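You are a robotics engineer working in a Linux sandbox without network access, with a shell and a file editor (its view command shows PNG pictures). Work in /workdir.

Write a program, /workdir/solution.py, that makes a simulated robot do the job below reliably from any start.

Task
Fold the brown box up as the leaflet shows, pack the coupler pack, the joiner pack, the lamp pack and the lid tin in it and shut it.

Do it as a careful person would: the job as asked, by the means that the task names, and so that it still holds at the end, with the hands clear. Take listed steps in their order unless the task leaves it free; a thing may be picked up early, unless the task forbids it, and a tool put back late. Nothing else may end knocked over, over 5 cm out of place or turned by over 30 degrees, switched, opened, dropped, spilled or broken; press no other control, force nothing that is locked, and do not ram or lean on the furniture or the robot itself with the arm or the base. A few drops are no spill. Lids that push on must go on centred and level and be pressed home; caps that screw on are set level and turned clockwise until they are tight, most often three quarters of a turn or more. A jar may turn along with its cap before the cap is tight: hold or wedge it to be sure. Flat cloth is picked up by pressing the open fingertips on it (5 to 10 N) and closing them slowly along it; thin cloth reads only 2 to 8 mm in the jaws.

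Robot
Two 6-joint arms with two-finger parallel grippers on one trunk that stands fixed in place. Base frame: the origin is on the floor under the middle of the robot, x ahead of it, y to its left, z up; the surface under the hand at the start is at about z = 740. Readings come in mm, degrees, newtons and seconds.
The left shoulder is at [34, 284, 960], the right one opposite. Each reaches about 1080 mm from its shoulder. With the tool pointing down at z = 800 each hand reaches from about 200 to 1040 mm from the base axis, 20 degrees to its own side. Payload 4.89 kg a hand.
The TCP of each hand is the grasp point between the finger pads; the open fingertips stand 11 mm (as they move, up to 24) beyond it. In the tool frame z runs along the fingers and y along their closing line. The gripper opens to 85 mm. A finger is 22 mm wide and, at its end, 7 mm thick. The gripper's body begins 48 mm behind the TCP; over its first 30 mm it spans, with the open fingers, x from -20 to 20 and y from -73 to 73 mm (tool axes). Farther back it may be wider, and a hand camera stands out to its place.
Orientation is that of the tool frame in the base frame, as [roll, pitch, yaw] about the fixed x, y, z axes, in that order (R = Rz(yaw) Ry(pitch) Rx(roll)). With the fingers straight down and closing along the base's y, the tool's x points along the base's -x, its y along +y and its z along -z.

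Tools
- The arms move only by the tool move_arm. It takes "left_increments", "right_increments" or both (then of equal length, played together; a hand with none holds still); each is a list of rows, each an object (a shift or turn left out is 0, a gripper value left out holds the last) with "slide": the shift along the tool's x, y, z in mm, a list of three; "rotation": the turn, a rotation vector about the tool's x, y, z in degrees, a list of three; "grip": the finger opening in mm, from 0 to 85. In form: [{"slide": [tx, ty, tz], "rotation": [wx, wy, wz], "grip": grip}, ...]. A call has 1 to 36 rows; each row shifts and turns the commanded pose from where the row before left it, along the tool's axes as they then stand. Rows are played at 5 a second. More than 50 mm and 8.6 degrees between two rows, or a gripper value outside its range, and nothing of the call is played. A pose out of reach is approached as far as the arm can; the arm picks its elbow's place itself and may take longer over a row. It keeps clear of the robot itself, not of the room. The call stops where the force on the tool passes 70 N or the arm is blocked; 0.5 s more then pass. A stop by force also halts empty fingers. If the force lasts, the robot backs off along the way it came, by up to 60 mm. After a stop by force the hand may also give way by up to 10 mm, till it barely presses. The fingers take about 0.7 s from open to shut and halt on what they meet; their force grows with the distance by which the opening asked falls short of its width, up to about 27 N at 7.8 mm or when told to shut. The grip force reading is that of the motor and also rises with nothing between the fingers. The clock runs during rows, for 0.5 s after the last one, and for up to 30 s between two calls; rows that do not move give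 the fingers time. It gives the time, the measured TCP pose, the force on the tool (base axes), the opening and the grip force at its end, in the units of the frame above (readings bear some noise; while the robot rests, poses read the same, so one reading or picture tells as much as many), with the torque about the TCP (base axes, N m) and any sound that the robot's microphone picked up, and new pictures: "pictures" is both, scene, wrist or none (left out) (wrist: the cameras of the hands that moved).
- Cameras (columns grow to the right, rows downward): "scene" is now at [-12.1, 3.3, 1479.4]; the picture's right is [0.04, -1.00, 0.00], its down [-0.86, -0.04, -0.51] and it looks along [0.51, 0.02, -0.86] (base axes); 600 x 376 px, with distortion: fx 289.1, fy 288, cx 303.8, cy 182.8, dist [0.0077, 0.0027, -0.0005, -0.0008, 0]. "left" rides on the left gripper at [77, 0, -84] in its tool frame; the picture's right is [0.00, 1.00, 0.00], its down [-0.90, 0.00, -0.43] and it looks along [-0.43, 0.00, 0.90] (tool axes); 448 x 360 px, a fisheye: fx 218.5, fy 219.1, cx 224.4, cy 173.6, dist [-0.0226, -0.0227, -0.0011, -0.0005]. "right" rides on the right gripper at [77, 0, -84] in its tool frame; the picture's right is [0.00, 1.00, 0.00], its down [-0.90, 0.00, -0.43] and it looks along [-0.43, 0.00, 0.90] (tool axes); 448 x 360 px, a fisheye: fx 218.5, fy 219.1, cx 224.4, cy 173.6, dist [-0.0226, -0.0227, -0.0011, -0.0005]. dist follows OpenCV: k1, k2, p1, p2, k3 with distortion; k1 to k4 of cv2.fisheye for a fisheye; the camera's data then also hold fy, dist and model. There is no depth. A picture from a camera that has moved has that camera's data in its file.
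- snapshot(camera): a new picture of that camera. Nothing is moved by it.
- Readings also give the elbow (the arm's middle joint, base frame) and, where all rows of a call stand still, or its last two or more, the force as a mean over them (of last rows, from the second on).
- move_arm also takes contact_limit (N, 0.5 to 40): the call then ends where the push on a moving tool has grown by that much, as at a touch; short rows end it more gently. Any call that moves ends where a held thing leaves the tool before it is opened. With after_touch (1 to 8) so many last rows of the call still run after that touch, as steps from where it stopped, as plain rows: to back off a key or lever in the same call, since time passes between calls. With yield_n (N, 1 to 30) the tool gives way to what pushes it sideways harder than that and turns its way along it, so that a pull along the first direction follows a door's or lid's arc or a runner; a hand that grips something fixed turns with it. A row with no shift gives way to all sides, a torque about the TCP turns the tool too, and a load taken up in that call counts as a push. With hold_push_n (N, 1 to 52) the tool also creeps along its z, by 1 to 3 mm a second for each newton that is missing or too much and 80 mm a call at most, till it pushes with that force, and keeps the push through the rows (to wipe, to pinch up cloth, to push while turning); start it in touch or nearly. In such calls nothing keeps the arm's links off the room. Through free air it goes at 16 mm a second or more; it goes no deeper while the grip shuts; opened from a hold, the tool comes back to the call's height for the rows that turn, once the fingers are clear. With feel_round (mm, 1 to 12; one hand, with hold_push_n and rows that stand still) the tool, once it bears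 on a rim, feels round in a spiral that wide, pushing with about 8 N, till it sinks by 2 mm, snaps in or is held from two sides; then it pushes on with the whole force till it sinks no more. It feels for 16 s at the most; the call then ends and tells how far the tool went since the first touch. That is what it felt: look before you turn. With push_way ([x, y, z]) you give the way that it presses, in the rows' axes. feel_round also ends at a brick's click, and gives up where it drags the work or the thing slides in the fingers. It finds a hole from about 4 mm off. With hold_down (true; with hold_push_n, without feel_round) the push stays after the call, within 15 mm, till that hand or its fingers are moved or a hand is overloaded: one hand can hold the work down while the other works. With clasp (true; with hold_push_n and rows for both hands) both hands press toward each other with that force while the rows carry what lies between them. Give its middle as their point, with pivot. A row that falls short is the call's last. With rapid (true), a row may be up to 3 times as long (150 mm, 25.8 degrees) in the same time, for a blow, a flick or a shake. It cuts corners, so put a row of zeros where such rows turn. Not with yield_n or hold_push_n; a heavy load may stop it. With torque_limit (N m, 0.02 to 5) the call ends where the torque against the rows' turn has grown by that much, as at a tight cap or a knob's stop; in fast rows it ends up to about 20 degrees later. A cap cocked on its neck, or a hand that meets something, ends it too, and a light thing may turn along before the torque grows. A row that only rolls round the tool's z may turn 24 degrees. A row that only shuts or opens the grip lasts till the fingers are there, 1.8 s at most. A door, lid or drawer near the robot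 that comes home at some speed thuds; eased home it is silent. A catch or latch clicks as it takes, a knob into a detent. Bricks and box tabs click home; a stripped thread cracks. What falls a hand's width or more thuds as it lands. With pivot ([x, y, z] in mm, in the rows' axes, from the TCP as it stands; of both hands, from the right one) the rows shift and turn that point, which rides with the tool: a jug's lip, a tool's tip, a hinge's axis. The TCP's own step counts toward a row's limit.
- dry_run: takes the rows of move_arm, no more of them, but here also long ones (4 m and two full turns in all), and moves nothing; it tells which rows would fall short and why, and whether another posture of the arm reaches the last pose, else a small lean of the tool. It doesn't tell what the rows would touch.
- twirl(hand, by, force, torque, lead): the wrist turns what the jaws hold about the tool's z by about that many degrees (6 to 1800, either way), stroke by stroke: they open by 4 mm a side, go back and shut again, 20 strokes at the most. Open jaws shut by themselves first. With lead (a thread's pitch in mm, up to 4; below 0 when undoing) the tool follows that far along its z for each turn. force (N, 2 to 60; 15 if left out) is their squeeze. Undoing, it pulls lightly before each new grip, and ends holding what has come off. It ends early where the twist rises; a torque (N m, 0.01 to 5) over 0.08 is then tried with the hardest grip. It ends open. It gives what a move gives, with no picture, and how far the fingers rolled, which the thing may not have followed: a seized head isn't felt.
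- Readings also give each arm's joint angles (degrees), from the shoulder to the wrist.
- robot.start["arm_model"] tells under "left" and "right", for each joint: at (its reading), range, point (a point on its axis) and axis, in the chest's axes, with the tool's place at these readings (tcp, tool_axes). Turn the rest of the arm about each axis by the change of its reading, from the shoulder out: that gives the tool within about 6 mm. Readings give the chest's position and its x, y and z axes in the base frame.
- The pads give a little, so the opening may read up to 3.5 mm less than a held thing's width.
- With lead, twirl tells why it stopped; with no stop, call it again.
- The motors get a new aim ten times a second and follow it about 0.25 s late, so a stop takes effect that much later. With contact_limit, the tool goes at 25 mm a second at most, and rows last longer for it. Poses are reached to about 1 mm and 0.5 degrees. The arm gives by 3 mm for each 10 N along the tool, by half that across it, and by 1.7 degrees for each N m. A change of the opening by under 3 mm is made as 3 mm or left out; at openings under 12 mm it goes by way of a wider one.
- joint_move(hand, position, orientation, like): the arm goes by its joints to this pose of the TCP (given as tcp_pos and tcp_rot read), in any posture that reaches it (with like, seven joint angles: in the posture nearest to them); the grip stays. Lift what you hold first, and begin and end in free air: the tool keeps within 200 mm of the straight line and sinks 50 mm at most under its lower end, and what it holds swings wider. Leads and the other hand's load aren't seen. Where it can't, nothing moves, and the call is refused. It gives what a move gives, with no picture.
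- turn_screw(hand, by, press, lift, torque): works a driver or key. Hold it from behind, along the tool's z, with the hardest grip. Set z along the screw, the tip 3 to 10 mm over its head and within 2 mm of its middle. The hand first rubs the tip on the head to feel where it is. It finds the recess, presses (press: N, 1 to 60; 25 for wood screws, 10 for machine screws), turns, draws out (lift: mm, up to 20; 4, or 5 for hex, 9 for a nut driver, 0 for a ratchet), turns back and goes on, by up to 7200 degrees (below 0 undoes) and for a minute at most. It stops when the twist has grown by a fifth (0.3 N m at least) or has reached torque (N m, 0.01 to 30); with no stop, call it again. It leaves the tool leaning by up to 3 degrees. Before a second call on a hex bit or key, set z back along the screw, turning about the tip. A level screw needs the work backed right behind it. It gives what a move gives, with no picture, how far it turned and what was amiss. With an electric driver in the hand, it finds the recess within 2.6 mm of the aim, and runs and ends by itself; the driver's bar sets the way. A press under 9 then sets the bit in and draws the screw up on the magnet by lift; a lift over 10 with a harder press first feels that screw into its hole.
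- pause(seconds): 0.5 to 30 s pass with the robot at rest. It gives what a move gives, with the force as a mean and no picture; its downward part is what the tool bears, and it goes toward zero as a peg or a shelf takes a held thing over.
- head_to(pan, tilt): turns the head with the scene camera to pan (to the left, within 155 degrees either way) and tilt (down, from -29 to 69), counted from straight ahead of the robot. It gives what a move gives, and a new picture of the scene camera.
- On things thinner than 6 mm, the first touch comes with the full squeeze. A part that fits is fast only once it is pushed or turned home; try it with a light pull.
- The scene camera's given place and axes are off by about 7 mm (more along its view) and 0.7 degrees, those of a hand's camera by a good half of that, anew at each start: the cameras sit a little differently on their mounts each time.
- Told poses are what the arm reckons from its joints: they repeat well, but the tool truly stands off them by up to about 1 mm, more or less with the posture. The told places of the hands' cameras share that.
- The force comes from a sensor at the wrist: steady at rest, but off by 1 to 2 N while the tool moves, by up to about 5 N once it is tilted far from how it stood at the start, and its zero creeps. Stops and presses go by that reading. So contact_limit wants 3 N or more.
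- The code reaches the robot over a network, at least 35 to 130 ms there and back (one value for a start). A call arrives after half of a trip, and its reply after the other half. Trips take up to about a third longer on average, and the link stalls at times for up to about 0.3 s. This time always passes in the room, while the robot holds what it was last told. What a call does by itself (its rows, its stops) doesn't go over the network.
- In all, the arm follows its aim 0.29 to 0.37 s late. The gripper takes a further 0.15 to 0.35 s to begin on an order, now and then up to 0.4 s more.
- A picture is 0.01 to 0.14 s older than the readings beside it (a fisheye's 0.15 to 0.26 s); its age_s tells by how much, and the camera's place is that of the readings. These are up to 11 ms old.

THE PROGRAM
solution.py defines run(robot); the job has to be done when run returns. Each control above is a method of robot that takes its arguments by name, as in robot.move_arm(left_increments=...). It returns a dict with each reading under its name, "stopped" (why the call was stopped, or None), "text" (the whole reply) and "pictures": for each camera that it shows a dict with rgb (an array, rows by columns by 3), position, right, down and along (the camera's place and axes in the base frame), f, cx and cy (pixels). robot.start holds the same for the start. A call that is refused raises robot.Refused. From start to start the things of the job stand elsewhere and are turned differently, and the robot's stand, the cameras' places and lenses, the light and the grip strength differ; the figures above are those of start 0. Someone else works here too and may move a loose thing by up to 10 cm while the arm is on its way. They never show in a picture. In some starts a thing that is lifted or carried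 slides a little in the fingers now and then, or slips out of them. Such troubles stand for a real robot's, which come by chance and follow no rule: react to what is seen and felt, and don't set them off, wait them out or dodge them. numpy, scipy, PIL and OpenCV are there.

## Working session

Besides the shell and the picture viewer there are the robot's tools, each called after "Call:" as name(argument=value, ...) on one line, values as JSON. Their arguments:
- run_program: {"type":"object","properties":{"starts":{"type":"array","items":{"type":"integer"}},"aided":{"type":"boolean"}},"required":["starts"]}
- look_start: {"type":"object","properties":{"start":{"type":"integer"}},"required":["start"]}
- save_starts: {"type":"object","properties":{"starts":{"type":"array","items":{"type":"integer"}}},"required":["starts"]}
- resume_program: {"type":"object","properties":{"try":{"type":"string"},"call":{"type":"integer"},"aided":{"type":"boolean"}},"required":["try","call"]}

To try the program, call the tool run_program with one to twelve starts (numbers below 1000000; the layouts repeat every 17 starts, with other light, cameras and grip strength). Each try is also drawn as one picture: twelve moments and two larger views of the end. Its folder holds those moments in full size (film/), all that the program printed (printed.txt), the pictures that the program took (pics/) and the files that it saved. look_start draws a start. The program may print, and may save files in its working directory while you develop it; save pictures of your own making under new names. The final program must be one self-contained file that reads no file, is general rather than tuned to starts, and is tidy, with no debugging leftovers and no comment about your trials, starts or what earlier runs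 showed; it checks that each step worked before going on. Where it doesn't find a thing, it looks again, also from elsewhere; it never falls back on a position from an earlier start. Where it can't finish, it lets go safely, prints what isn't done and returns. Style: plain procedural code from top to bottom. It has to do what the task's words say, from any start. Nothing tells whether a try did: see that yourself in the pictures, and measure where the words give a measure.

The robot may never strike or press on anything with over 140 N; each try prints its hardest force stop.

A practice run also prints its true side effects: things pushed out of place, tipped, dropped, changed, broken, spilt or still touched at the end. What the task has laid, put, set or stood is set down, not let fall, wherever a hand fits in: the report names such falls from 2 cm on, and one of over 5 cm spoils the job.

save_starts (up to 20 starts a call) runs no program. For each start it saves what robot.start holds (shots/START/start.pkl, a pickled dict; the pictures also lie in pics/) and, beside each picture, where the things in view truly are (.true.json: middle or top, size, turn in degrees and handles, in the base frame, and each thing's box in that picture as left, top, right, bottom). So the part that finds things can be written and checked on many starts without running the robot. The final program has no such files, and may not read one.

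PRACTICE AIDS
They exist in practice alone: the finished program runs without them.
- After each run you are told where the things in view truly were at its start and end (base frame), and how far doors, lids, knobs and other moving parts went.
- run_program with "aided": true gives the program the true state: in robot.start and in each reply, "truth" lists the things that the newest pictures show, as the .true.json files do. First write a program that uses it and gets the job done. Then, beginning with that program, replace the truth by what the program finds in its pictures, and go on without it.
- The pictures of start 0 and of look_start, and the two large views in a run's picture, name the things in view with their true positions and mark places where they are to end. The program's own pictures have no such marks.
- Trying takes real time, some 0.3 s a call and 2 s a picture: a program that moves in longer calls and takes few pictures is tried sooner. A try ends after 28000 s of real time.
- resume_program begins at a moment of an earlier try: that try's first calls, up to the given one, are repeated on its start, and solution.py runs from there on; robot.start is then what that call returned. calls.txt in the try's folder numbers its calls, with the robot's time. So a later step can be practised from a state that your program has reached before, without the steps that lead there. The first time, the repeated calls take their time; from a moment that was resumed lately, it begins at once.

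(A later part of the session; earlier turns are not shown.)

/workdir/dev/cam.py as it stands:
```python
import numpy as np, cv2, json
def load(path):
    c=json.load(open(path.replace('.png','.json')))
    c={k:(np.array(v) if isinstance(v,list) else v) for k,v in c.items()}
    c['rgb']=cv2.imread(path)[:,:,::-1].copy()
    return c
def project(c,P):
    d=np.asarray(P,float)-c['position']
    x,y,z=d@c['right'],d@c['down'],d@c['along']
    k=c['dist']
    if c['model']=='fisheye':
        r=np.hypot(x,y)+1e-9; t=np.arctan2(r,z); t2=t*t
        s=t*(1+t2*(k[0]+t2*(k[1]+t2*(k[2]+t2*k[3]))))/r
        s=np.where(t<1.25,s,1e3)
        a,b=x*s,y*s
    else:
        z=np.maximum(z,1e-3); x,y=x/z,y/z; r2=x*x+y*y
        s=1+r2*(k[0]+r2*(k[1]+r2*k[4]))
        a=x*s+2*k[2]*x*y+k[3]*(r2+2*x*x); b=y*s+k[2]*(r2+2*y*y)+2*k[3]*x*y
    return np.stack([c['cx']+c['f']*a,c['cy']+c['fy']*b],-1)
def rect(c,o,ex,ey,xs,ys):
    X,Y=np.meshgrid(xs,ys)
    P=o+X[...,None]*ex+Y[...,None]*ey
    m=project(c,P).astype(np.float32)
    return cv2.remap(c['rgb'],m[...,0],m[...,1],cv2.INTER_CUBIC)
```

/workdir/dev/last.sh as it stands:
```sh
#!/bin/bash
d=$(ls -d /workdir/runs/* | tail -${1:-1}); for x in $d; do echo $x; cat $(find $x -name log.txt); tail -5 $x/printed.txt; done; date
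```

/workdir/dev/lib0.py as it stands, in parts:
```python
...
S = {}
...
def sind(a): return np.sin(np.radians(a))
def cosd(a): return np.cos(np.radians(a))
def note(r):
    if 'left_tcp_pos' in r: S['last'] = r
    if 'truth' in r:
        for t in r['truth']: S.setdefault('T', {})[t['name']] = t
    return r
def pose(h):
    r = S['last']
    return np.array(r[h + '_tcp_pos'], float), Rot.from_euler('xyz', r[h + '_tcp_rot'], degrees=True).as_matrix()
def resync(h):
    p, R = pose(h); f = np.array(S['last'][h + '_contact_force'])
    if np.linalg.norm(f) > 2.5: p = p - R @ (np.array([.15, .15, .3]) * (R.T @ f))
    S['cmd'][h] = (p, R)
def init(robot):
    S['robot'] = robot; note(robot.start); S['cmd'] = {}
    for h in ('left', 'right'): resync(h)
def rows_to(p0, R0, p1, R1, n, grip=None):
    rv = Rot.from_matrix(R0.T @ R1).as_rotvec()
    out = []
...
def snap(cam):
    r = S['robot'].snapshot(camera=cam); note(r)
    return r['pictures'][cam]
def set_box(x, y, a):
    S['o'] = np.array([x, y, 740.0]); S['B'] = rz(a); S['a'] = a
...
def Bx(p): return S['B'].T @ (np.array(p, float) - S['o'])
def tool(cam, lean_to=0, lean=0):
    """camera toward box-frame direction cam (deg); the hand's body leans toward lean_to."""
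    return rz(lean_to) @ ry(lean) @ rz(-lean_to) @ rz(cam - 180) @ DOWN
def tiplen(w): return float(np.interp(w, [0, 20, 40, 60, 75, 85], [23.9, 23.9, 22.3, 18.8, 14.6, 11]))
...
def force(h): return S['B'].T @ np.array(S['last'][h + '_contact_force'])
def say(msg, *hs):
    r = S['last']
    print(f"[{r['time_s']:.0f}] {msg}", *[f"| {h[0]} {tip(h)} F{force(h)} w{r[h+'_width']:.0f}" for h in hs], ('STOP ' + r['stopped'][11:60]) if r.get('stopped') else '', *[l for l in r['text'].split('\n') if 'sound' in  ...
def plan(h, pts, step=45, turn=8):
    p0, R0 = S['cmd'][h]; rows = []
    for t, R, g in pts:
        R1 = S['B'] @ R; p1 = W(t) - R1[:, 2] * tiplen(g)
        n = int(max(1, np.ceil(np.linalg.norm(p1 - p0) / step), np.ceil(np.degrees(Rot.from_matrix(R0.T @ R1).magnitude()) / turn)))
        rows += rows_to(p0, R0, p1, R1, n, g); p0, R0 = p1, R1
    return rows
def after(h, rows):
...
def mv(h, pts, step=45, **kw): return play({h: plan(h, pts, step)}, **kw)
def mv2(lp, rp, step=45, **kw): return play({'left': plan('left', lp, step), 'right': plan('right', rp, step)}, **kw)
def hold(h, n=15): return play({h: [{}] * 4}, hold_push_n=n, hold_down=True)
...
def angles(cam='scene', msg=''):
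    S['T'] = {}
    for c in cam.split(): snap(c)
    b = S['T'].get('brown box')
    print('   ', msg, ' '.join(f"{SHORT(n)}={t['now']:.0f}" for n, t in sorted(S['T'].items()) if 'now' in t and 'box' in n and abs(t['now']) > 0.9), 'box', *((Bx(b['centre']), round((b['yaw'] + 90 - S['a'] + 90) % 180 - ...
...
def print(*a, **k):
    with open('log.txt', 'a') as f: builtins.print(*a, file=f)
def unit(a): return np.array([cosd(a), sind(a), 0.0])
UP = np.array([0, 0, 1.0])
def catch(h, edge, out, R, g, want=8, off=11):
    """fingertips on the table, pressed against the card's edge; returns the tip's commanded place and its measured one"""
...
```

Call:
run_program(starts=[0], aided=true)

```text
start 0: the program ran to its end; ended at 158 s after 60 calls; force stops 0; side effects: spares box is still touched; spares box left side is still touched; picture: runs/010_start0/film.png
truly, at the start (base frame, mm): brown box middle [433.0, -70.0, 741.0], turned -86.0 degrees; coupler pack middle [382.0, 185.0, 749.0], turned -80.0 degrees; brown box inside top [435.0, -70.0, 743.0], turned -86.0 degrees; joiner pack middle [504.0, 131.0, 749.0], turned 135.0 degrees; lamp pack middle [571.0, -254.0, 749.0], turned -46.0 degrees; lid tin middle [400.0, -284.0, 749.0], turned 128.0 degrees; folded red t-shirt middle [390.0, -487.0, 771.0], turned 1.0 degrees; brown box left back ear middle [506.0, 49.0, 741.0], turned to 0.0 degrees (shut 90.0, open 0.0); folded red t-shirt middle [397.0, -477.0, 750.0], turned -1.0 degrees; brown box left lid wing middle [587.0, 44.0, 741.0], turned to 0.0 degrees (shut 90.0, open 0.0); brown box left side middle [426.0, 44.0, 741.0], turned to 0.0 degrees (shut 90.0, open 0.0); brown box right back ear middle [522.0, -178.0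, 741.0], turned to 0.0 degrees (shut 90.0, open 0.0); brown box right side middle [441.0, -184.0, 741.0], turned to 0.0 degrees (shut 90.0, open 0.0); brown box right lid wing middle [601.0, -162.0, 741.0], turned to 0.0 degrees (shut 90.0, open 0.0); brown box left front ear middle [341.0, 38.0, 741.0], turned to -0.0 degrees (shut 90.0, open 0.0); brown box right front ear middle [357.0, -189.0, 741.0], turned to -0.0 degrees (shut 90.0, open 0.0)
truly, at the end (base frame, mm): brown box middle [435.0, -69.0, 741.0], turned -86.0 degrees; coupler pack middle [382.0, 185.0, 749.0], turned -80.0 degrees; brown box inside top [436.0, -69.0, 743.0], turned -86.0 degrees; joiner pack middle [504.0, 131.0, 749.0], turned 135.0 degrees; lamp pack middle [571.0, -254.0, 749.0], turned -46.0 degrees; lid tin middle [400.0, -284.0, 749.0], turned 128.0 degrees; brown box left side middle [428.0, 20.0, 764.0], turned to 95.7 degrees (shut 90.0, open 0.0); brown box right side middle [443.0, -183.0, 742.0], turned to 0.8 degrees (shut 90.0, open 0.0); brown box left back ear middle [507.0, 34.0, 765.0], turned to -18.9 degrees (shut 90.0, open 0.0); brown box left front ear middle [345.0, 24.0, 765.0], turned to -19.1 degrees (shut 90.0, open 0.0); brown box right back ear middle [523.0, -177.0, 742.0], turned to 0.1 degrees (shut 90.0, open 0.0); brown box right front ear middle [358.0, -188.0, 742.0], turned to -0.0 degrees (shut 90.0, open 0.0); brown box back wall middle [516.0, -63.0, 741.0], turned to 0.1 degrees (shut 90.0, open 0.0); brown box front wall middle [353.0, -75.0, 742.0], turned to 0.1 degrees (shut 90.0, open 0.0); brown box wall top middle [327.0, -76.0, 742.0], turned to -0.0 degrees (shut 90.0, open 0.0); brown box inner wall middle [302.0, -78.0, 742.0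], turned to -0.0 degrees (shut 90.0, open 0.0)
truly, parts that move: brown box left back ear turns from 90 (shut) to 0 (open) degrees: 0 at the start, -39.2 to 0.1 on the way, -18.9 at the end; brown box left lid wing turns from 90 (shut) to 0 (open) degrees: 0 at the start, 0 to 0 on the way, 0 at the end; brown box left side turns from 90 (shut) to 0 (open) degrees: 0 at the start, 0 to 150.1 on the way, 95.7 at the end; brown box right back ear turns from 90 (shut) to 0 (open) degrees: 0 at the start, 0 to 0.1 on the way, 0.1 at the end; brown box right side turns from 90 (shut) to 0 (open) degrees: 0 at the start, 0 to 0.9 on the way, 0.8 at the end; brown box right lid wing turns from 90 (shut) to 0 (open) degrees: 0 at the start, 0 to 0 on the way, 0 at the end; brown box left front ear turns from 90 (shut) to 0 (open) degrees: -0 at the start, -39.3 to -0 on the way, -19.1 at the end; brown box right front ear turns from 90 (shut) to 0 (open) degrees: -0 at the start, -0 to -0 on the way, -0 at the end
```

```bash
/workdir/dev/last.sh
```

```text
/workdir/runs/010_start0
[9] catch 1 | l [  0. 147.   0.] F[1.9 6.4 0.7] w60 
[12] arc | l [ -0.5 108.3  45.9] F[0.4 4.1 4.4] w61 
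    held LS=82 box [-0.5 -0.5  1. ] 0.2 0
    released LS=39 box [ 0.5 -0.5  1. ] 0.2 0
[16] push | l [ -0.5 112.   33.5] F[1.8 3.1 0.9] w60 
    held LS=80 box [ 0.5 -0.5  1. ] 0.2 0
    released LS=41 box [ 0.5 -0.5  1. ] 0.2 0
[20] push | l [ -0.7 111.4  33.3] F[1.5 2.2 0.9] w60 
    held LS=80 box [0.5 0.5 1. ] 0.2 0
[35] paused | l [ -0.7 111.5  33.3] F[0.6 2.7 1.5] w60 
    released LS=46 box [0.5 0.5 1. ] 0.2 0
[40] push | l [-0.3 98.6 34.1] F[1.4 4.  0.3] w60 
    held LS=100 box [0.5 0.5 1. ] 0.2 0
    released LS=50 box [0.5 0.5 1. ] 0.2 0
[44] push | l [-0.3 99.  34.2] F[-0.8  3.4 -0.1] w60 
    held LS=100 box [0.5 0.5 1. ] 0.2 0
    released LS=52 box [0.5 0.5 1. ] 0.2 0
[48] push | l [-0.6 98.6 34.3] F[0.9 3.6 0.1] w60 
    held LS=100 box [0.5 0.5 1. ] 0.2 0
[64] paused | l [-0.8 98.4 34.3] F[1.  3.1 0.4] w60 
    released LS=58 box [0.5 0.5 1. ] 0.2 0
[69] push | l [ 0.  87.4 31.8] F[0.1 3.6 0.8] w60 
    held LS=120 box [0.5 0.5 1. ] 0.2 0
    released LS=63 box [0.5 0.5 1. ] 0.2 0
[74] push | l [ 0.2 87.3 31.5] F[-0.5  3.2  0.2] w60 
    held LS=120 box [0.5 0.5 1. ] 0.2 0
[89] paused | l [ 0.2 87.2 31.6] F[-0.1  2.6  0.2] w60 
    released LS=71 box [0.5 0.5 1. ] 0.2 0
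[94] push | l [-0.2 80.6 26.7] F[1.2 2.5 1.6] w60 
    held LS=134 box [0.5 0.5 1. ] 0.2 0
    released LS=74 box [0.5 0.5 1. ] 0.2 0
[99] push | l [-0.1 80.7 26.7] F[1.3 1.8 2.6] w60 
    held LS=134 box [0.5 0.5 1. ] 0.2 0
[115] paused | l [-0.2 80.7 26.7] F[1. 2. 2.] w60 
    released LS=79 box [0.5 0.5 1. ] 0.2 0
[120] push | l [-0.2 77.3 23.1] F[ 0.8 10.2  9.6] w61 
    held LBE=-14 LFE=-14 LS=142 box [0.5 0.5 1. ] 0.2 0
    released LBE=-3 LFE=-3 LS=81 box [0.5 0.5 1. ] 0.2 0
[126] push | l [-0.1 74.8 19.1] F[-0.1 10.7 13.9] w61 
    held LBE=-39 LFE=-39 LS=150 box [0.5 0.5 1. ] 0.2 0
    released LBE=-19 LFE=-19 LS=96 box [0.5 0.5 1. ] 0.2 0
     LBE=-19 LFE=-19 LS=96 box [1.5 0.4 1. ] 0.2 0
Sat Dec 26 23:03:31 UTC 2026
```

```bash
cd /workdir; pip list 2>/dev/null | head -30; cat > dev/e3.py <<'EOF'
def run(robot):
    init(robot); set_box(480, -50, 0)
    Rl = tool(0, 90, 65) 
    Rl = tool(-90, 90, 50) 
    Rl = tool(90, 90, 50)
    mv2([((0, 160, 200), Rl, 85)], [((0, -60, 130), tool(-90), 85)])
    pics = []
    for cam, g in ((-90, 85), (-90, 40), (-90, 0), (180, 0), (180, 85)):
        mv('right', [((0, -30, 130), tool(cam), g)]); mv('right', [((0, -30, 130), tool(cam), g)] * 4)
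        mv('left', [((0, 85, 135), Rl, 85)]); note(robot.pause(seconds=0.5))
        pics.append((snap('left'), pose('right'), g))
        mv('left', [((0, 150, 160), Rl, 85)])
    pickle.dump(pics, open('g.pkl', 'wb'))
EOF
cat dev/lib0.py dev/e3.py > solution.py
```

```text
(no output)
```

Call:
run_program(starts=[0])

```text
start 0: the program ran to its end; ended at 36 s after 31 calls; force stops 0; side effects: none; picture: runs/011_start0/film.png
truly, at the start (base frame, mm): brown box middle [433.0, -70.0, 741.0], turned -86.0 degrees; coupler pack middle [382.0, 185.0, 749.0], turned -80.0 degrees; brown box inside top [435.0, -70.0, 743.0], turned -86.0 degrees; joiner pack middle [504.0, 131.0, 749.0], turned 135.0 degrees; lamp pack middle [571.0, -254.0, 749.0], turned -46.0 degrees; lid tin middle [400.0, -284.0, 749.0], turned 128.0 degrees; folded red t-shirt middle [390.0, -487.0, 771.0], turned 1.0 degrees; brown box left back ear middle [506.0, 49.0, 741.0], turned to 0.0 degrees (shut 90.0, open 0.0); folded red t-shirt middle [397.0, -477.0, 750.0], turned -1.0 degrees; brown box left lid wing middle [587.0, 44.0, 741.0], turned to 0.0 degrees (shut 90.0, open 0.0); brown box left side middle [426.0, 44.0, 741.0], turned to 0.0 degrees (shut 90.0, open 0.0); brown box right back ear middle [522.0, -178.0, 741.0], turned to 0.0 degrees (shut 90.0, open 0.0); brown box right side middle [441.0, -184.0, 741.0], turned to 0.0 degrees (shut 90.0, open 0.0); brown box right lid wing middle [601.0, -162.0, 741.0], turned to 0.0 degrees (shut 90.0, open 0.0); brown box left front ear middle [341.0, 38.0, 741.0], turned to -0.0 degrees (shut 90.0, open 0.0); brown box right front ear middle [357.0, -189.0, 741.0], turned to -0.0 degrees (shut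 90.0, open 0.0)
truly, at the end (base frame, mm): brown box middle [433.0, -70.0, 741.0], turned -86.0 degrees; coupler pack middle [382.0, 185.0, 749.0], turned -80.0 degrees; brown box inside top [435.0, -70.0, 743.0], turned -86.0 degrees; joiner pack middle [504.0, 131.0, 749.0], turned 135.0 degrees; lamp pack middle [571.0, -254.0, 749.0], turned -46.0 degrees; lid tin middle [400.0, -284.0, 749.0], turned 128.0 degrees; brown box back wall middle [515.0, -64.0, 741.0], turned to -0.0 degrees (shut 90.0, open 0.0); brown box right back ear middle [522.0, -178.0, 741.0], turned to 0.0 degrees (shut 90.0, open 0.0); brown box left back ear middle [506.0, 49.0, 741.0], turned to 0.0 degrees (shut 90.0, open 0.0); brown box right side middle [441.0, -184.0, 741.0], turned to 0.0 degrees (shut 90.0, open 0.0); brown box lid middle [591.0, -59.0, 741.0], turned to -0.0 degrees (shut 90.0, open 0.0); brown box left side middle [426.0, 44.0, 741.0], turned to 0.0 degrees (shut 90.0, open 0.0); brown box front wall middle [352.0, -76.0, 741.0], turned to -0.0 degrees (shut 90.0, open 0.0); brown box right lid wing middle [601.0, -162.0, 741.0], turned to 0.0 degrees (shut 90.0, open 0.0); brown box left lid wing middle [587.0, 44.0, 741.0], turned to 0.0 degrees (shut 90.0, open 0.0); brown box wall top middle [326.0, -77.0, 741.0], turned to -0.0 degrees (shut 90.0, open 0.0)
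truly, parts that move: brown box left back ear turns from 90 (shut) to 0 (open) degrees: 0 at the start, 0 to 0 on the way, 0 at the end; brown box left lid wing turns from 90 (shut) to 0 (open) degrees: 0 at the start, 0 to 0 on the way, 0 at the end; brown box left side turns from 90 (shut) to 0 (open) degrees: 0 at the start, 0 to 0 on the way, 0 at the end; brown box right back ear turns from 90 (shut) to 0 (open) degrees: 0 at the start, 0 to 0 on the way, 0 at the end; brown box right side turns from 90 (shut) to 0 (open) degrees: 0 at the start, 0 to 0 on the way, 0 at the end; brown box right lid wing turns from 90 (shut) to 0 (open) degrees: 0 at the start, 0 to 0 on the way, 0 at the end; brown box left front ear turns from 90 (shut) to 0 (open) degrees: -0 at the start, -0 to -0 on the way, -0 at the end; brown box right front ear turns from 90 (shut) to 0 (open) degrees: -0 at the start, -0 to -0 on the way, -0 at the end
```

```bash
cd /workdir; python3 - <<'EOF'
import sys,pickle,glob; sys.path.insert(0,'dev')
from cam import *
from PIL import Image
P=pickle.load(open(sorted(glob.glob('runs/*/**/g.pkl',recursive=True))[-1],'rb'))
ims=[]
for k,(c,(p,R),g) in enumerate(P):
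    ex=R[:,1] if k<3 else R[:,0]
    n=R[:,0] if k<3 else R[:,1]
    n=n*np.sign(n@(c['position']-p))
    xs=np.arange(-80,80,1/3) if k<3 else np.arange(-50,120,1/3)
    im=rect(c,p+n*(11 if k<3 else 0),ex,R[:,2],xs,np.arange(-160,35,1/3))
    im=(255*(im/255.)**0.5).astype(np.uint8)
    for t in range(-80,120,20):
        x=int((t-xs[0])*3); cv2.line(im,(x,0),(x,600),(0,0,255),1); cv2.putText(im,str(t),(x,14),0,0.4,(255,255,0))
    for t in range(-160,40,20):
        y=(t+160)*3; cv2.line(im,(0,y),(600,y),(0,0,255),1); cv2.putText(im,str(t),(0,y),0,0.4,(255,255,0))
    ims.append(im)
Image.fromarray(np.hstack(ims[:4])).save('v/b.png')
EOF
```

```text
(no output)
```

View /workdir/v/b.png

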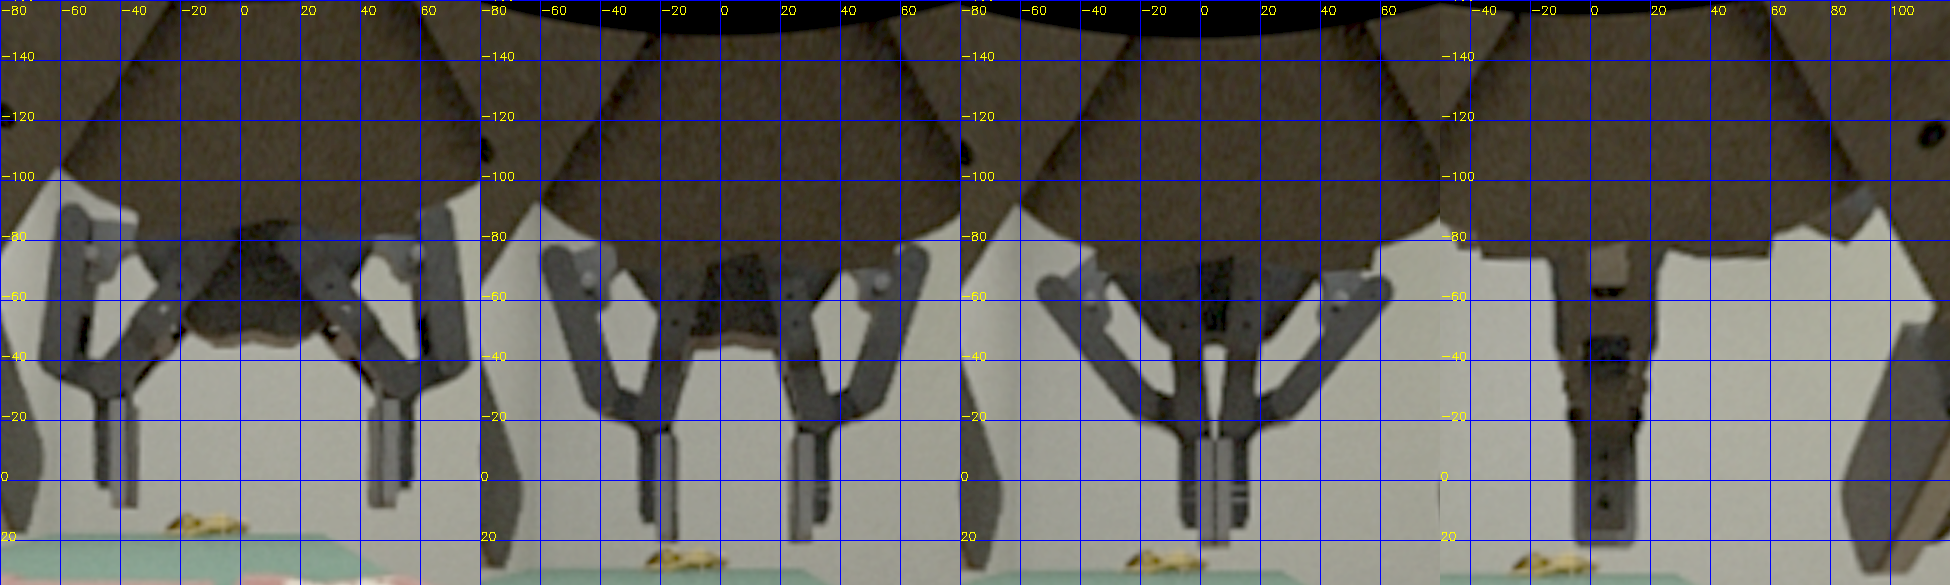

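```bash
cd /workdir; cat > dev/steps.py <<'EOF'
def hand(s): return S['hands'][s]
def other(h): return 'left' if h == 'right' else 'right'
def up_to(h, z):
    p, R = S['cmd'][h]; t = Bx(p + R[:, 2] * tiplen(S['g'][h]))
    if t[2] < z: mv(h, [((t[0], t[1], z), S['B'].T @ R, S['g'][h])])
def park(s, g=50):
    h = hand(s); up_to(h, 110); mv(h, [((0, 200 * s, 130), tool(90 * s), g)])
def press(h, spot, R, g, n=25):
    up_to(h, 110)
    mv(h, [((spot[0], spot[1], 110), R, g), ((spot[0], spot[1], 9), R, g)]); hold(h, n); say('hold', h)
def lift_edge(h, hinge, out, L, R, g, end=80):
    n = unit(out); hinge = np.array([hinge[0], hinge[1], 0.])
    p, t = catch(h, hinge + n * L, out, R, g)
    mv(h, [(p - n * L * (1 - cosd(a)) + UP * L * sind(a), R, g) for a in np.linspace(0, end, int(end / 6) + 1)[1:]]); say('lifted', h)
    q = p - n * L * (1 - cosd(end)) + UP * L * sind(end)
    mv(h, [(q + n * 8 + UP * 8, R, g), (p + n * 10 + UP * (L + 5), R, g)], step=15)
    return t - n * (11 + L)
def overfold(h, hinge, out, L, R, g, a0, a1, dwell, o=12):
    n = unit(out); hinge = np.array([hinge[0], hinge[1], 0.]); pts = []
    def at(a):
        if a <= 90: return hinge + n * (L * cosd(a) + 1.5 * sind(a) + 11) + UP * (L * sind(a) - o)
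        return hinge + n * ((L - o) * cosd(a) + 1.5 * sind(a) + 11) + UP * (1.5 + (L - o) * sind(a) - 1.5 * cosd(a))
    z0 = max(2, L * sind(a0) - o)
    start = hinge + n * (L + 17)
    arc = [at(a) for a in np.linspace(a0, a1, int((a1 - a0) / 8) + 2)]
    mv(h, [(start + UP * (L + 5), R, g), (start + UP * z0, R, g)] + [(p, R, g) for p in arc]); say('overfolded', h)
    if dwell: note(S['robot'].pause(seconds=dwell))
    back = [at(a) for a in np.linspace(a1, a1 * 0.4, 8)[1:]]
    mv(h, [(p, R, g) for p in back] + [(back[-1] + n * 8 + UP * 40, R, g)])
def fold_side(s):
    h = hand(s); R = tool(90 * s)
    park(s, 60); press(other(h), (0, -45 * s), tool(-90 * s, -90 * s, 15), 50)
    hinge = lift_edge(h, (0, 91.5 * s), 90 * s, 45, R, 60); print('hinge', hinge)
    overfold(h, hinge, 90 * s, 45, R, 60, 38, 138, 15); angles()
def fold_ear(s, e):
    """e: +1 back, -1 front"""
    h = hand(s); R = tool(180); z = 14; r = 33; w = 56
    hu, hv = 55.7, 95.0
    def at(a, w):
        d = np.array([cosd(a), -sind(a)]); n = np.array([sind(a), cosd(a)])
        c = np.array([hu, hv]) + d * r + n * (1.5 + 11 * abs(n[0]) + 5 * abs(n[1]))
        return (e * c[0], s * (c[1] + 5 + w / 2), z)
    up_to(h, 70)
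    p0 = np.array(at(0, w)) + [0, 16 * s, 0]
    mv(h, [(p0 + UP * 56, R, w), (p0, R, w)] + [(at(a, w), R, w) for a in range(0, 131, 10)]); say('ear 130', h)
    u = e * 27
    mv(h, [((u, s * (95 - w2 / 2), z), R, w2) for w2 in (44, 38, 32, 26, 20, 16, 16, 16)]); say('ear pinched', h); angles()
    note(S['robot'].pause(seconds=3))
    mv(h, [((u, s * 88, z), R, 36)] * 4 + [((u, s * 88, 70), R, 36)]); angles()
EOF
python3 - <<'EOF'
s=open('dev/lib0.py').read()
s=s.replace("    for h in ('left', 'right'): resync(h)\n","    for h in ('left', 'right'): resync(h)\n    S['g'] = {h: min(85, robot.start[h + '_width']) for h in ('left', 'right')}; S['hands'] = {1: 'left', -1: 'right'}\n")
s=s.replace("p0, R0 = p1, R1\n    return rows","p0, R0 = p1, R1; S['g'][h] = g\n    return rows")
open('dev/lib0.py','w').write(s)
EOF
cat > dev/e.py <<'EOF'
def run(robot):
    init(robot); set_box(433.5, -69.5, 3.8)
    fold_side(1); fold_side(-1)
    fold_ear(-1, -1); fold_ear(-1, 1)
    park(1); press('right', (0, -40), tool(-90, -90, 15), 50)
    fold_ear(1, -1); fold_ear(1, 1)
    park(1); park(-1); angles('scene left right')
EOF
python3 - <<'EOF'
s=open('/workdir/dev/steps.py').read()
s=s.replace("    park(s, 60); press(other(h)","    park(s, 60); press(other(h)")
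open('/workdir/dev/steps.py','w').write(s)
EOF
cat > dev/mk.sh <<'EOF'
#!/bin/bash
cd /workdir; cat dev/lib0.py dev/steps.py dev/e.py > solution.py; python3 -m py_compile solution.py
EOF
chmod +x dev/mk.sh; dev/mk.sh
```

```text
(no output)
```

Call:
run_program(starts=[0], aided=true)

```text
start 0: the program ran to its end; ended at 147 s after 64 calls; force stops 0; side effects: none; picture: runs/012_start0/film.png
truly, at the start (base frame, mm): brown box middle [433.0, -70.0, 741.0], turned -86.0 degrees; coupler pack middle [382.0, 185.0, 749.0], turned -80.0 degrees; brown box inside top [435.0, -70.0, 743.0], turned -86.0 degrees; joiner pack middle [504.0, 131.0, 749.0], turned 135.0 degrees; lamp pack middle [571.0, -254.0, 749.0], turned -46.0 degrees; lid tin middle [400.0, -284.0, 749.0], turned 128.0 degrees; folded red t-shirt middle [390.0, -487.0, 771.0], turned 1.0 degrees; brown box left back ear middle [506.0, 49.0, 741.0], turned to 0.0 degrees (shut 90.0, open 0.0); folded red t-shirt middle [397.0, -477.0, 750.0], turned -1.0 degrees; brown box left lid wing middle [587.0, 44.0, 741.0], turned to 0.0 degrees (shut 90.0, open 0.0); brown box left side middle [426.0, 44.0, 741.0], turned to 0.0 degrees (shut 90.0, open 0.0); brown box right back ear middle [522.0, -178.0, 741.0], turned to 0.0 degrees (shut 90.0, open 0.0); brown box right side middle [441.0, -184.0, 741.0], turned to 0.0 degrees (shut 90.0, open 0.0); brown box right lid wing middle [601.0, -162.0, 741.0], turned to 0.0 degrees (shut 90.0, open 0.0); brown box left front ear middle [341.0, 38.0, 741.0], turned to -0.0 degrees (shut 90.0, open 0.0); brown box right front ear middle [357.0, -189.0, 741.0], turned to -0.0 degrees (shut 90.0, open 0.0)
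truly, at the end (base frame, mm): brown box middle [474.0, -62.0, 742.0], turned -77.0 degrees; coupler pack middle [382.0, 185.0, 749.0], turned -80.0 degrees; brown box inside top [476.0, -61.0, 743.0], turned -77.0 degrees; joiner pack middle [456.0, 73.0, 749.0], turned 153.0 degrees; lamp pack middle [571.0, -253.0, 749.0], turned -46.0 degrees; lid tin middle [400.0, -284.0, 749.0], turned 128.0 degrees; brown box left side middle [453.0, 31.0, 764.0], turned to 81.3 degrees (shut 90.0, open 0.0); brown box right front ear middle [413.0, -169.0, 764.0], turned to 8.8 degrees (shut 90.0, open 0.0); brown box right side middle [495.0, -154.0, 764.0], turned to 80.6 degrees (shut 90.0, open 0.0); brown box left back ear middle [532.0, 49.0, 764.0], turned to 1.4 degrees (shut 90.0, open 0.0); brown box left front ear middle [394.0, -9.0, 768.0], turned to 68.6 degrees (shut 90.0, open 0.0); brown box right back ear middle [575.0, -137.0, 764.0], turned to -1.2 degrees (shut 90.0, open 0.0); brown box left lid wing middle [608.0, 75.0, 742.0], turned to 0.2 degrees (shut 90.0, open 0.0); brown box front wall middle [394.0, -80.0, 742.0], turned to -0.0 degrees (shut 90.0, open 0.0); brown box wall top middle [369.0, -86.0, 742.0], turned to 0.5 degrees (shut 90.0, open 0.0); folded red t-shirt middle [390.0, -487.0, 771.0], turned 1.0 degrees
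truly, parts that move: brown box left back ear turns from 90 (shut) to 0 (open) degrees: 0 at the start, -3.8 to 1.5 on the way, 1.4 at the end; brown box left lid wing turns from 90 (shut) to 0 (open) degrees: 0 at the start, 0 to 0.2 on the way, 0.2 at the end; brown box left side turns from 90 (shut) to 0 (open) degrees: 0 at the start, 0 to 136.3 on the way, 81.3 at the end; brown box right back ear turns from 90 (shut) to 0 (open) degrees: 0 at the start, -3.9 to 0.1 on the way, -1.2 at the end; brown box right side turns from 90 (shut) to 0 (open) degrees: 0 at the start, 0 to 136.3 on the way, 80.6 at the end; brown box right lid wing turns from 90 (shut) to 0 (open) degrees: 0 at the start, 0 to 0 on the way, 0 at the end; brown box left front ear turns from 90 (shut) to 0 (open) degrees: -0 at the start, -3.9 to 120.7 on the way, 68.6 at the end; brown box right front ear turns from 90 (shut) to 0 (open) degrees: -0 at the start, -3.9 to 31.9 on the way, 8.8 at the end
```

```bash
/workdir/dev/last.sh
```

```text
/workdir/runs/012_start0
[9] hold | r [  0.6 -44.2   5.4] F[-4.6 -5.9 22.9] w52 
[13] catch 1 | l [ -0.5 146.9   0.1] F[-1.5  7.2  4.3] w61 
[16] lifted | l [ -0.1 107.9  45.8] F[1.  3.8 6. ] w61 
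hinge [-0.5 90.9  0.1]
[22] overfolded | l [-0.5 79.5 25.8] F[1.5 6.2 3.7] w60 
     LBE=-1 LFE=-1 LS=81 box [ 0.5 -0.5  1. ] 0.2 0
[47] hold | l [ 0.1 43.5  5.2] F[-1.4  8.3 21.7] w52 
[50] catch 0 | r [  -0.8 -148.2    0.4] F[-0.6 -6.9  3.4] w60 
[54] lifted | r [  -0.9 -109.8   45.8] F[ 0.2 -3.2  5.4] w60 
hinge [ -0.8 -92.2   0.4]
[59] overfolded | r [ -1.6 -80.9  26.3] F[ 0.3 -4.7  2.2] w60 
     LBE=-1 LFE=-1 LS=81 RBE=-1 RFE=-1 RS=81 box [ 0.4 -1.5  1. ] 0.2 0
[84] ear 130 | r [-50.9 -96.5  15.1] F[-17.3 -12.2   4.9] w57 
[86] ear pinched | r [-28.6 -88.2  14.9] F[-3.6 -4.9  2.4] w15 
     IW=1 LFE=-1 LS=72 RBE=-1 RFE=31 RS=94 WT=1 box [40.2 23.9  1. ] 13.2 0
     IW=1 LFE=-1 LS=72 RBE=-1 RFE=14 RS=81 WT=1 box [39.2 24.   1. ] 12.2 0
[96] ear 130 | r [ 46.5 -95.5  17.1] F[ 5.9 -4.3  4. ] w57 
[99] ear pinched | r [ 26.4 -86.9  14.8] F[ 0.6 -2.   0.3] w16 
     LFE=-1 LS=72 RBE=-1 RFE=4 RS=108 box [36.2 24.2  1. ] 12.2 0
     LFE=-1 LS=72 RBE=-1 RFE=9 RS=81 box [36.2 24.2  1. ] 12.2 0
[113] hold | r [  0.2 -38.7   5.3] F[-2.1 -6.2 20.3] w52 
[120] ear 130 | l [-44.9  94.1  13.6] F[-0.6 -0.1  0.2] w56 
[122] ear pinched | l [-28.1  89.7  13.2] F[-2.1  8.9 -1. ] w18 
     LFE=121 LS=92 RBE=-1 RFE=9 RS=81 box [42.6 15.7  1. ] 10.2 0
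     LFE=69 LS=81 RBE=-1 RFE=9 RS=81 box [42.6 15.7  1. ] 9.2 0
[132] ear 130 | l [47.4 94.3 17.3] F[3.6 0.6 7.7] w57 
[134] ear pinched | l [28.4 89.3 13.8] F[1.6 6.6 4. ] w18 
     LBE=1 LFE=69 LS=92 RBE=-1 RFE=9 RS=81 box [40.9  4.8  1. ] 9.2 0
     LBE=1 LFE=69 LS=81 RBE=-1 RFE=9 RS=81 box [40.9  4.8  1. ] 9.2 0
     LBE=1 LFE=69 LS=81 RBE=-1 RFE=9 RS=81 box [40.9  4.8  2. ] 9.2 0
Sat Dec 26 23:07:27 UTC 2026
```

```bash
cd /workdir; d=runs/012_start0; cat $d/calls.txt | sed -n 24,40p; ls $d/pics | grep png; cat > dev/crop.py <<'EOF'
import sys
from PIL import Image, ImageDraw
out=sys.argv[1]; cols=int(sys.argv[2]); sc=float(sys.argv[3]); box=tuple(int(x) for x in sys.argv[4].split(',')); fs=sys.argv[5:]
ims=[Image.open(f).convert('RGB') for f in fs]
ims=[(i.crop(box) if i.width==600 else i) for i in ims]
w=int((box[2]-box[0])*sc); h=int((box[3]-box[1])*sc)
W=Image.new('RGB',(w*cols,h*((len(ims)+cols-1)//cols)))
for k,i in enumerate(ims):
    s=min(w/i.width,h/i.height); i=i.resize((int(i.width*s),int(i.height*s)),Image.LANCZOS)
    ImageDraw.Draw(i).text((4,4),fs[k].split('/')[-1],fill=(255,255,0))
    W.paste(i,(w*(k%cols),h*(k//cols)))
W.save(out)
EOF
python3 dev/crop.py v/a.png 3 2.5 230,60,450,240 $(ls $d/pics/*scene.png | sed -n '3,8p')
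```

```text
24 58.9 s move_arm
25 74.5 s pause
26 76.8 s move_arm
27 76.8 s snapshot
28 77.7 s move_arm
29 84.0 s move_arm
30 86.3 s move_arm
31 86.3 s snapshot
32 89.9 s pause
33 91.8 s move_arm
34 91.8 s snapshot
35 96.3 s move_arm
36 98.6 s move_arm
37 98.7 s snapshot
38 102.2 s pause
39 104.1 s move_arm
40 104.2 s snapshot
000_left.png
000_right.png
000_scene.png
017_scene.png
035_scene.png
040_scene.png
044_scene.png
048_scene.png
052_scene.png
062_scene.png
065_scene.png
069_scene.png
072_scene.png
077_scene.png
078_left.png
079_right.png
```

View /workdir/v/a.png

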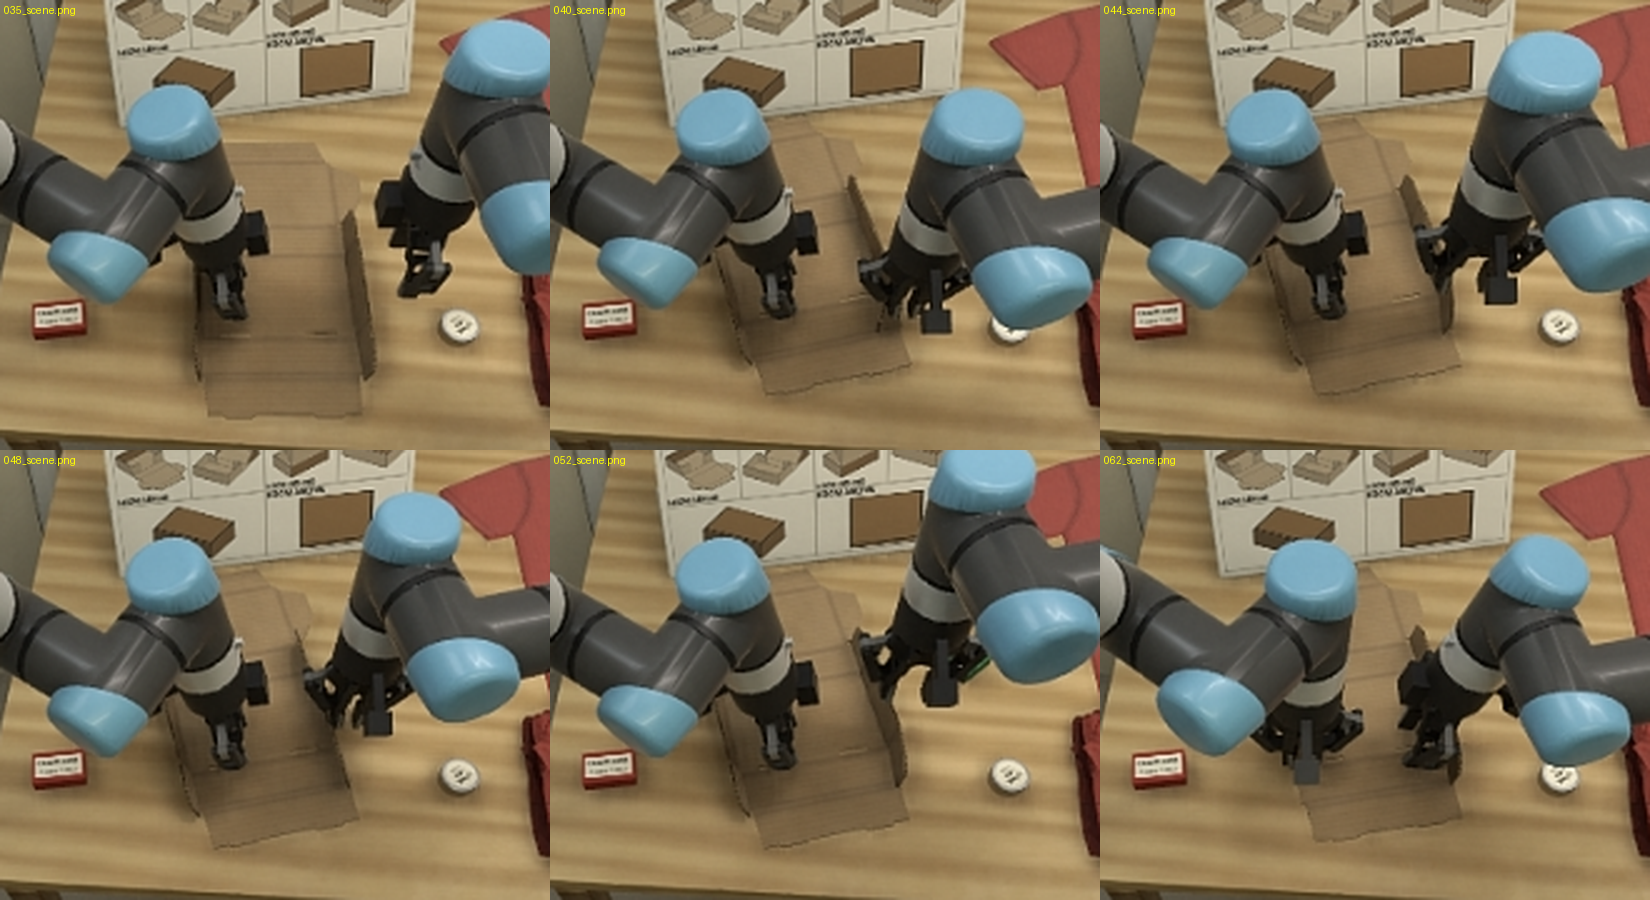

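```bash
cd /workdir; cat > dev/e.py <<'EOF'
def run(robot):
    init(robot); set_box(433.9, -70.9, 3.8)
    s = -1; e = -1
    h = hand(s); R = tool(180); z = 14; r = 33; w = 56
    hu, hv = 55.7, 95.0
    def at(a, w):
        d = np.array([cosd(a), -sind(a)]); n = np.array([sind(a), cosd(a)])
        c = np.array([hu, hv]) + d * r + n * (1.5 + 11 * abs(n[0]) + 5 * abs(n[1]))
        return (e * c[0], s * (c[1] + 5 + w / 2), z)
    up_to(h, 70)
    p0 = np.array(at(0, w)) + [0, 16 * s, 0]
    mv(h, [(p0 + UP * 56, R, w), (p0, R, w)])
    for a in range(0, 131, 10):
        mv(h, [(at(a, w), R, w)]); say(f'{a}', h); angles('right')
        if np.linalg.norm(force(h)) > 10: break
    snap('scene'); snap('left')
EOF
dev/mk.sh
```

```text
(no output)
```

Call:
resume_program(try="012_start0", call=27, aided=true)

```text
start 0: the program ran to its end; ended at 87 s after 16 calls; force stops 0; side effects: spares box is still touched; spares box right front ear is still touched; picture: runs/013_start0/film.png
truly, at the start (base frame, mm): brown box middle [433.0, -70.0, 741.0], turned -86.0 degrees; coupler pack middle [382.0, 185.0, 749.0], turned -80.0 degrees; brown box inside top [435.0, -70.0, 743.0], turned -86.0 degrees; joiner pack middle [504.0, 131.0, 749.0], turned 135.0 degrees; lamp pack middle [571.0, -254.0, 749.0], turned -46.0 degrees; lid tin middle [400.0, -284.0, 749.0], turned 128.0 degrees; folded red t-shirt middle [390.0, -487.0, 771.0], turned 1.0 degrees; brown box left back ear middle [506.0, 49.0, 741.0], turned to 0.0 degrees (shut 90.0, open 0.0); folded red t-shirt middle [397.0, -477.0, 750.0], turned -1.0 degrees; brown box left lid wing middle [587.0, 44.0, 741.0], turned to 0.0 degrees (shut 90.0, open 0.0); brown box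 left side middle [426.0, 44.0, 741.0], turned to 0.0 degrees (shut 90.0, open 0.0); brown box right back ear middle [522.0, -178.0, 741.0], turned to 0.0 degrees (shut 90.0, open 0.0); brown box right side middle [441.0, -184.0, 741.0], turned to 0.0 degrees (shut 90.0, open 0.0); brown box right lid wing middle [601.0, -162.0, 741.0], turned to 0.0 degrees (shut 90.0, open 0.0); brown box left front ear middle [341.0, 38.0, 741.0], turned to -0.0 degrees (shut 90.0, open 0.0); brown box right front ear middle [357.0, -189.0, 741.0], turned to -0.0 degrees (shut 90.0, open 0.0)
truly, at the end (base frame, mm): brown box middle [435.0, -71.0, 742.0], turned -86.0 degrees; coupler pack middle [382.0, 185.0, 749.0], turned -80.0 degrees; brown box inside top [436.0, -71.0, 743.0], turned -86.0 degrees; joiner pack middle [504.0, 131.0, 749.0], turned 135.0 degrees; lamp pack middle [571.0, -254.0, 749.0], turned -46.0 degrees; lid tin middle [400.0, -284.0, 749.0], turned 128.0 degrees; brown box right front ear middle [359.0, -152.0, 763.0], turned to 27.6 degrees (shut 90.0, open 0.0); brown box left side middle [428.0, 24.0, 764.0], turned to 81.0 degrees (shut 90.0, open 0.0); brown box right side middle [441.0, -159.0, 765.0], turned to 97.4 degrees (shut 90.0, open 0.0); brown box left back ear middle [509.0, 30.0, 763.0], turned to -1.0 degrees (shut 90.0, open 0.0); brown box left front ear middle [344.0, 18.0, 765.0], turned to -1.0 degrees (shut 90.0, open 0.0); brown box front wall middle [353.0, -77.0, 742.0], turned to -2.0 degrees (shut 90.0, open 0.0); brown box back wall middle [516.0, -66.0, 741.0], turned to 0.7 degrees (shut 90.0, open 0.0); brown box wall top middle [327.0, -78.0, 741.0], turned to 1.3 degrees (shut 90.0, open 0.0); brown box inner wall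 middle [302.0, -80.0, 741.0], turned to 0.2 degrees (shut 90.0, open 0.0); brown box right back ear middle [522.0, -154.0, 764.0], turned to -1.0 degrees (shut 90.0, open 0.0)
truly, parts that move: brown box left back ear turns from 90 (shut) to 0 (open) degrees: 0 at the start, -3.8 to 0 on the way, -1 at the end; brown box left lid wing turns from 90 (shut) to 0 (open) degrees: 0 at the start, 0 to 0 on the way, -0 at the end; brown box left side turns from 90 (shut) to 0 (open) degrees: 0 at the start, 0 to 136.3 on the way, 81 at the end; brown box right back ear turns from 90 (shut) to 0 (open) degrees: 0 at the start, -3.9 to 0.1 on the way, -1 at the end; brown box right side turns from 90 (shut) to 0 (open) degrees: 0 at the start, 0 to 136.3 on the way, 97.4 at the end; brown box right lid wing turns from 90 (shut) to 0 (open) degrees: 0 at the start, 0 to 0 on the way, 0 at the end; brown box left front ear turns from 90 (shut) to 0 (open) degrees: -0 at the start, -3.9 to -0 on the way, -1 at the end; brown box right front ear turns from 90 (shut) to 0 (open) degrees: -0 at the start, -3.9 to 27.6 on the way, 27.6 at the end
```

```bash
/workdir/dev/last.sh
```

```text
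/workdir/runs/013_start0
[82] 0 | r [ -88.4 -135.4   15.3] F[-0.3 -0.1  0.5] w56 
     LBE=-1 LFE=-1 LS=81 RBE=-1 RFE=5 RS=86 box [ 0.1 -0.1  1. ] 0.2 0
[83] 10 | r [ -89.6 -130.9   14.5] F[ 0.1 -0.8  0.8] w56 
     LBE=-1 LFE=-1 LS=81 RBE=-1 RFE=8 RS=91 box [ 0.1 -0.1  1. ] 0.2 0
[84] 20 | r [ -89.6 -126.9   14.6] F[ 0.5 -0.5  0.3] w56 
     LBE=-1 LFE=-1 LS=81 RBE=-1 RFE=14 RS=92 box [ 0.1 -0.1  1. ] 0.2 0
[85] 30 | r [ -90.  -121.5   14.6] F[ 0.4 -1.3  0.4] w56 
     LBE=-1 LFE=-1 LS=81 RBE=-1 RFE=23 RS=94 box [ 0.1 -0.1  1. ] 0.2 0
[86] 40 | r [ -89.1 -117.1   14.6] F[-2.3 -4.1  1.4] w56 
     LBE=-1 LFE=-1 LS=81 RBE=-1 RFE=28 RS=94 box [ 0.1 -0.1  1. ] 0.2 0
[87] 50 | r [ -88.6 -113.8   15.1] F[-7.5 -8.4  3.7] w55 
     FW=-2 LBE=-1 LFE=-1 LS=81 RBE=-1 RFE=28 RS=97 WT=1 box [ 1.1 -0.2  2. ] 0.2 1
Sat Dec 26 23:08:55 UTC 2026
```

```bash
cd /workdir; python3 - <<'EOF'
s=open('dev/steps.py').read()
s=s[:s.index('def fold_ear')]+'''def fold_ear(s, e, end=160, debug=False):
    """e: +1 back, -1 front"""
    h = hand(s); z = 12; r = 35
    def at(a, gap=0):
        d = np.array([cosd(a), -sind(a)]); n = np.array([sind(a), cosd(a)])
        c = np.array([55.7, 93.5]) + d * r + n * (1.5 + 11 * abs(n[1]) + 10 * abs(n[0]) + gap)
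        return np.array([e * c[0], s * c[1], z]), tool(90 * s, np.degrees(np.arctan2(s * n[1], e * n[0])), 9 * cosd(a) + 9), 0
    up_to(h, 70)
    p0, R, g = at(0, 14)
    mv(h, [(p0 + UP * 58, R, 0), (p0, R, 0)])
    if debug:
        for a in range(0, end + 1, 20):
            mv(h, [at(a - 10), at(a)]); say(f'{a}', h); angles(h)
            if np.linalg.norm(force(h)) > 10: return
    else:
        mv(h, [at(a) for a in range(0, end + 1, 10)]); say('ear', h); angles()
    note(S['robot'].pause(seconds=3))
    p, R, g = at(end - 30)
    mv(h, [at(end - 15), (p, R, 0), (p + UP * 30, R, 0), (p + UP * 58, R, 0)]); angles()
'''
open('dev/steps.py','w').write(s)
EOF
cat > dev/e.py <<'EOF'
def run(robot):
    init(robot); set_box(433.9, -70.9, 3.8)
    fold_ear(-1, -1, debug=True); fold_ear(-1, 1)
    park(1); press('right', (0, -40), tool(-90, -90, 15), 50)
    fold_ear(1, -1); fold_ear(1, 1)
    park(1); park(-1); angles('scene left right')
EOF
dev/mk.sh
```

```text
(no output)
```

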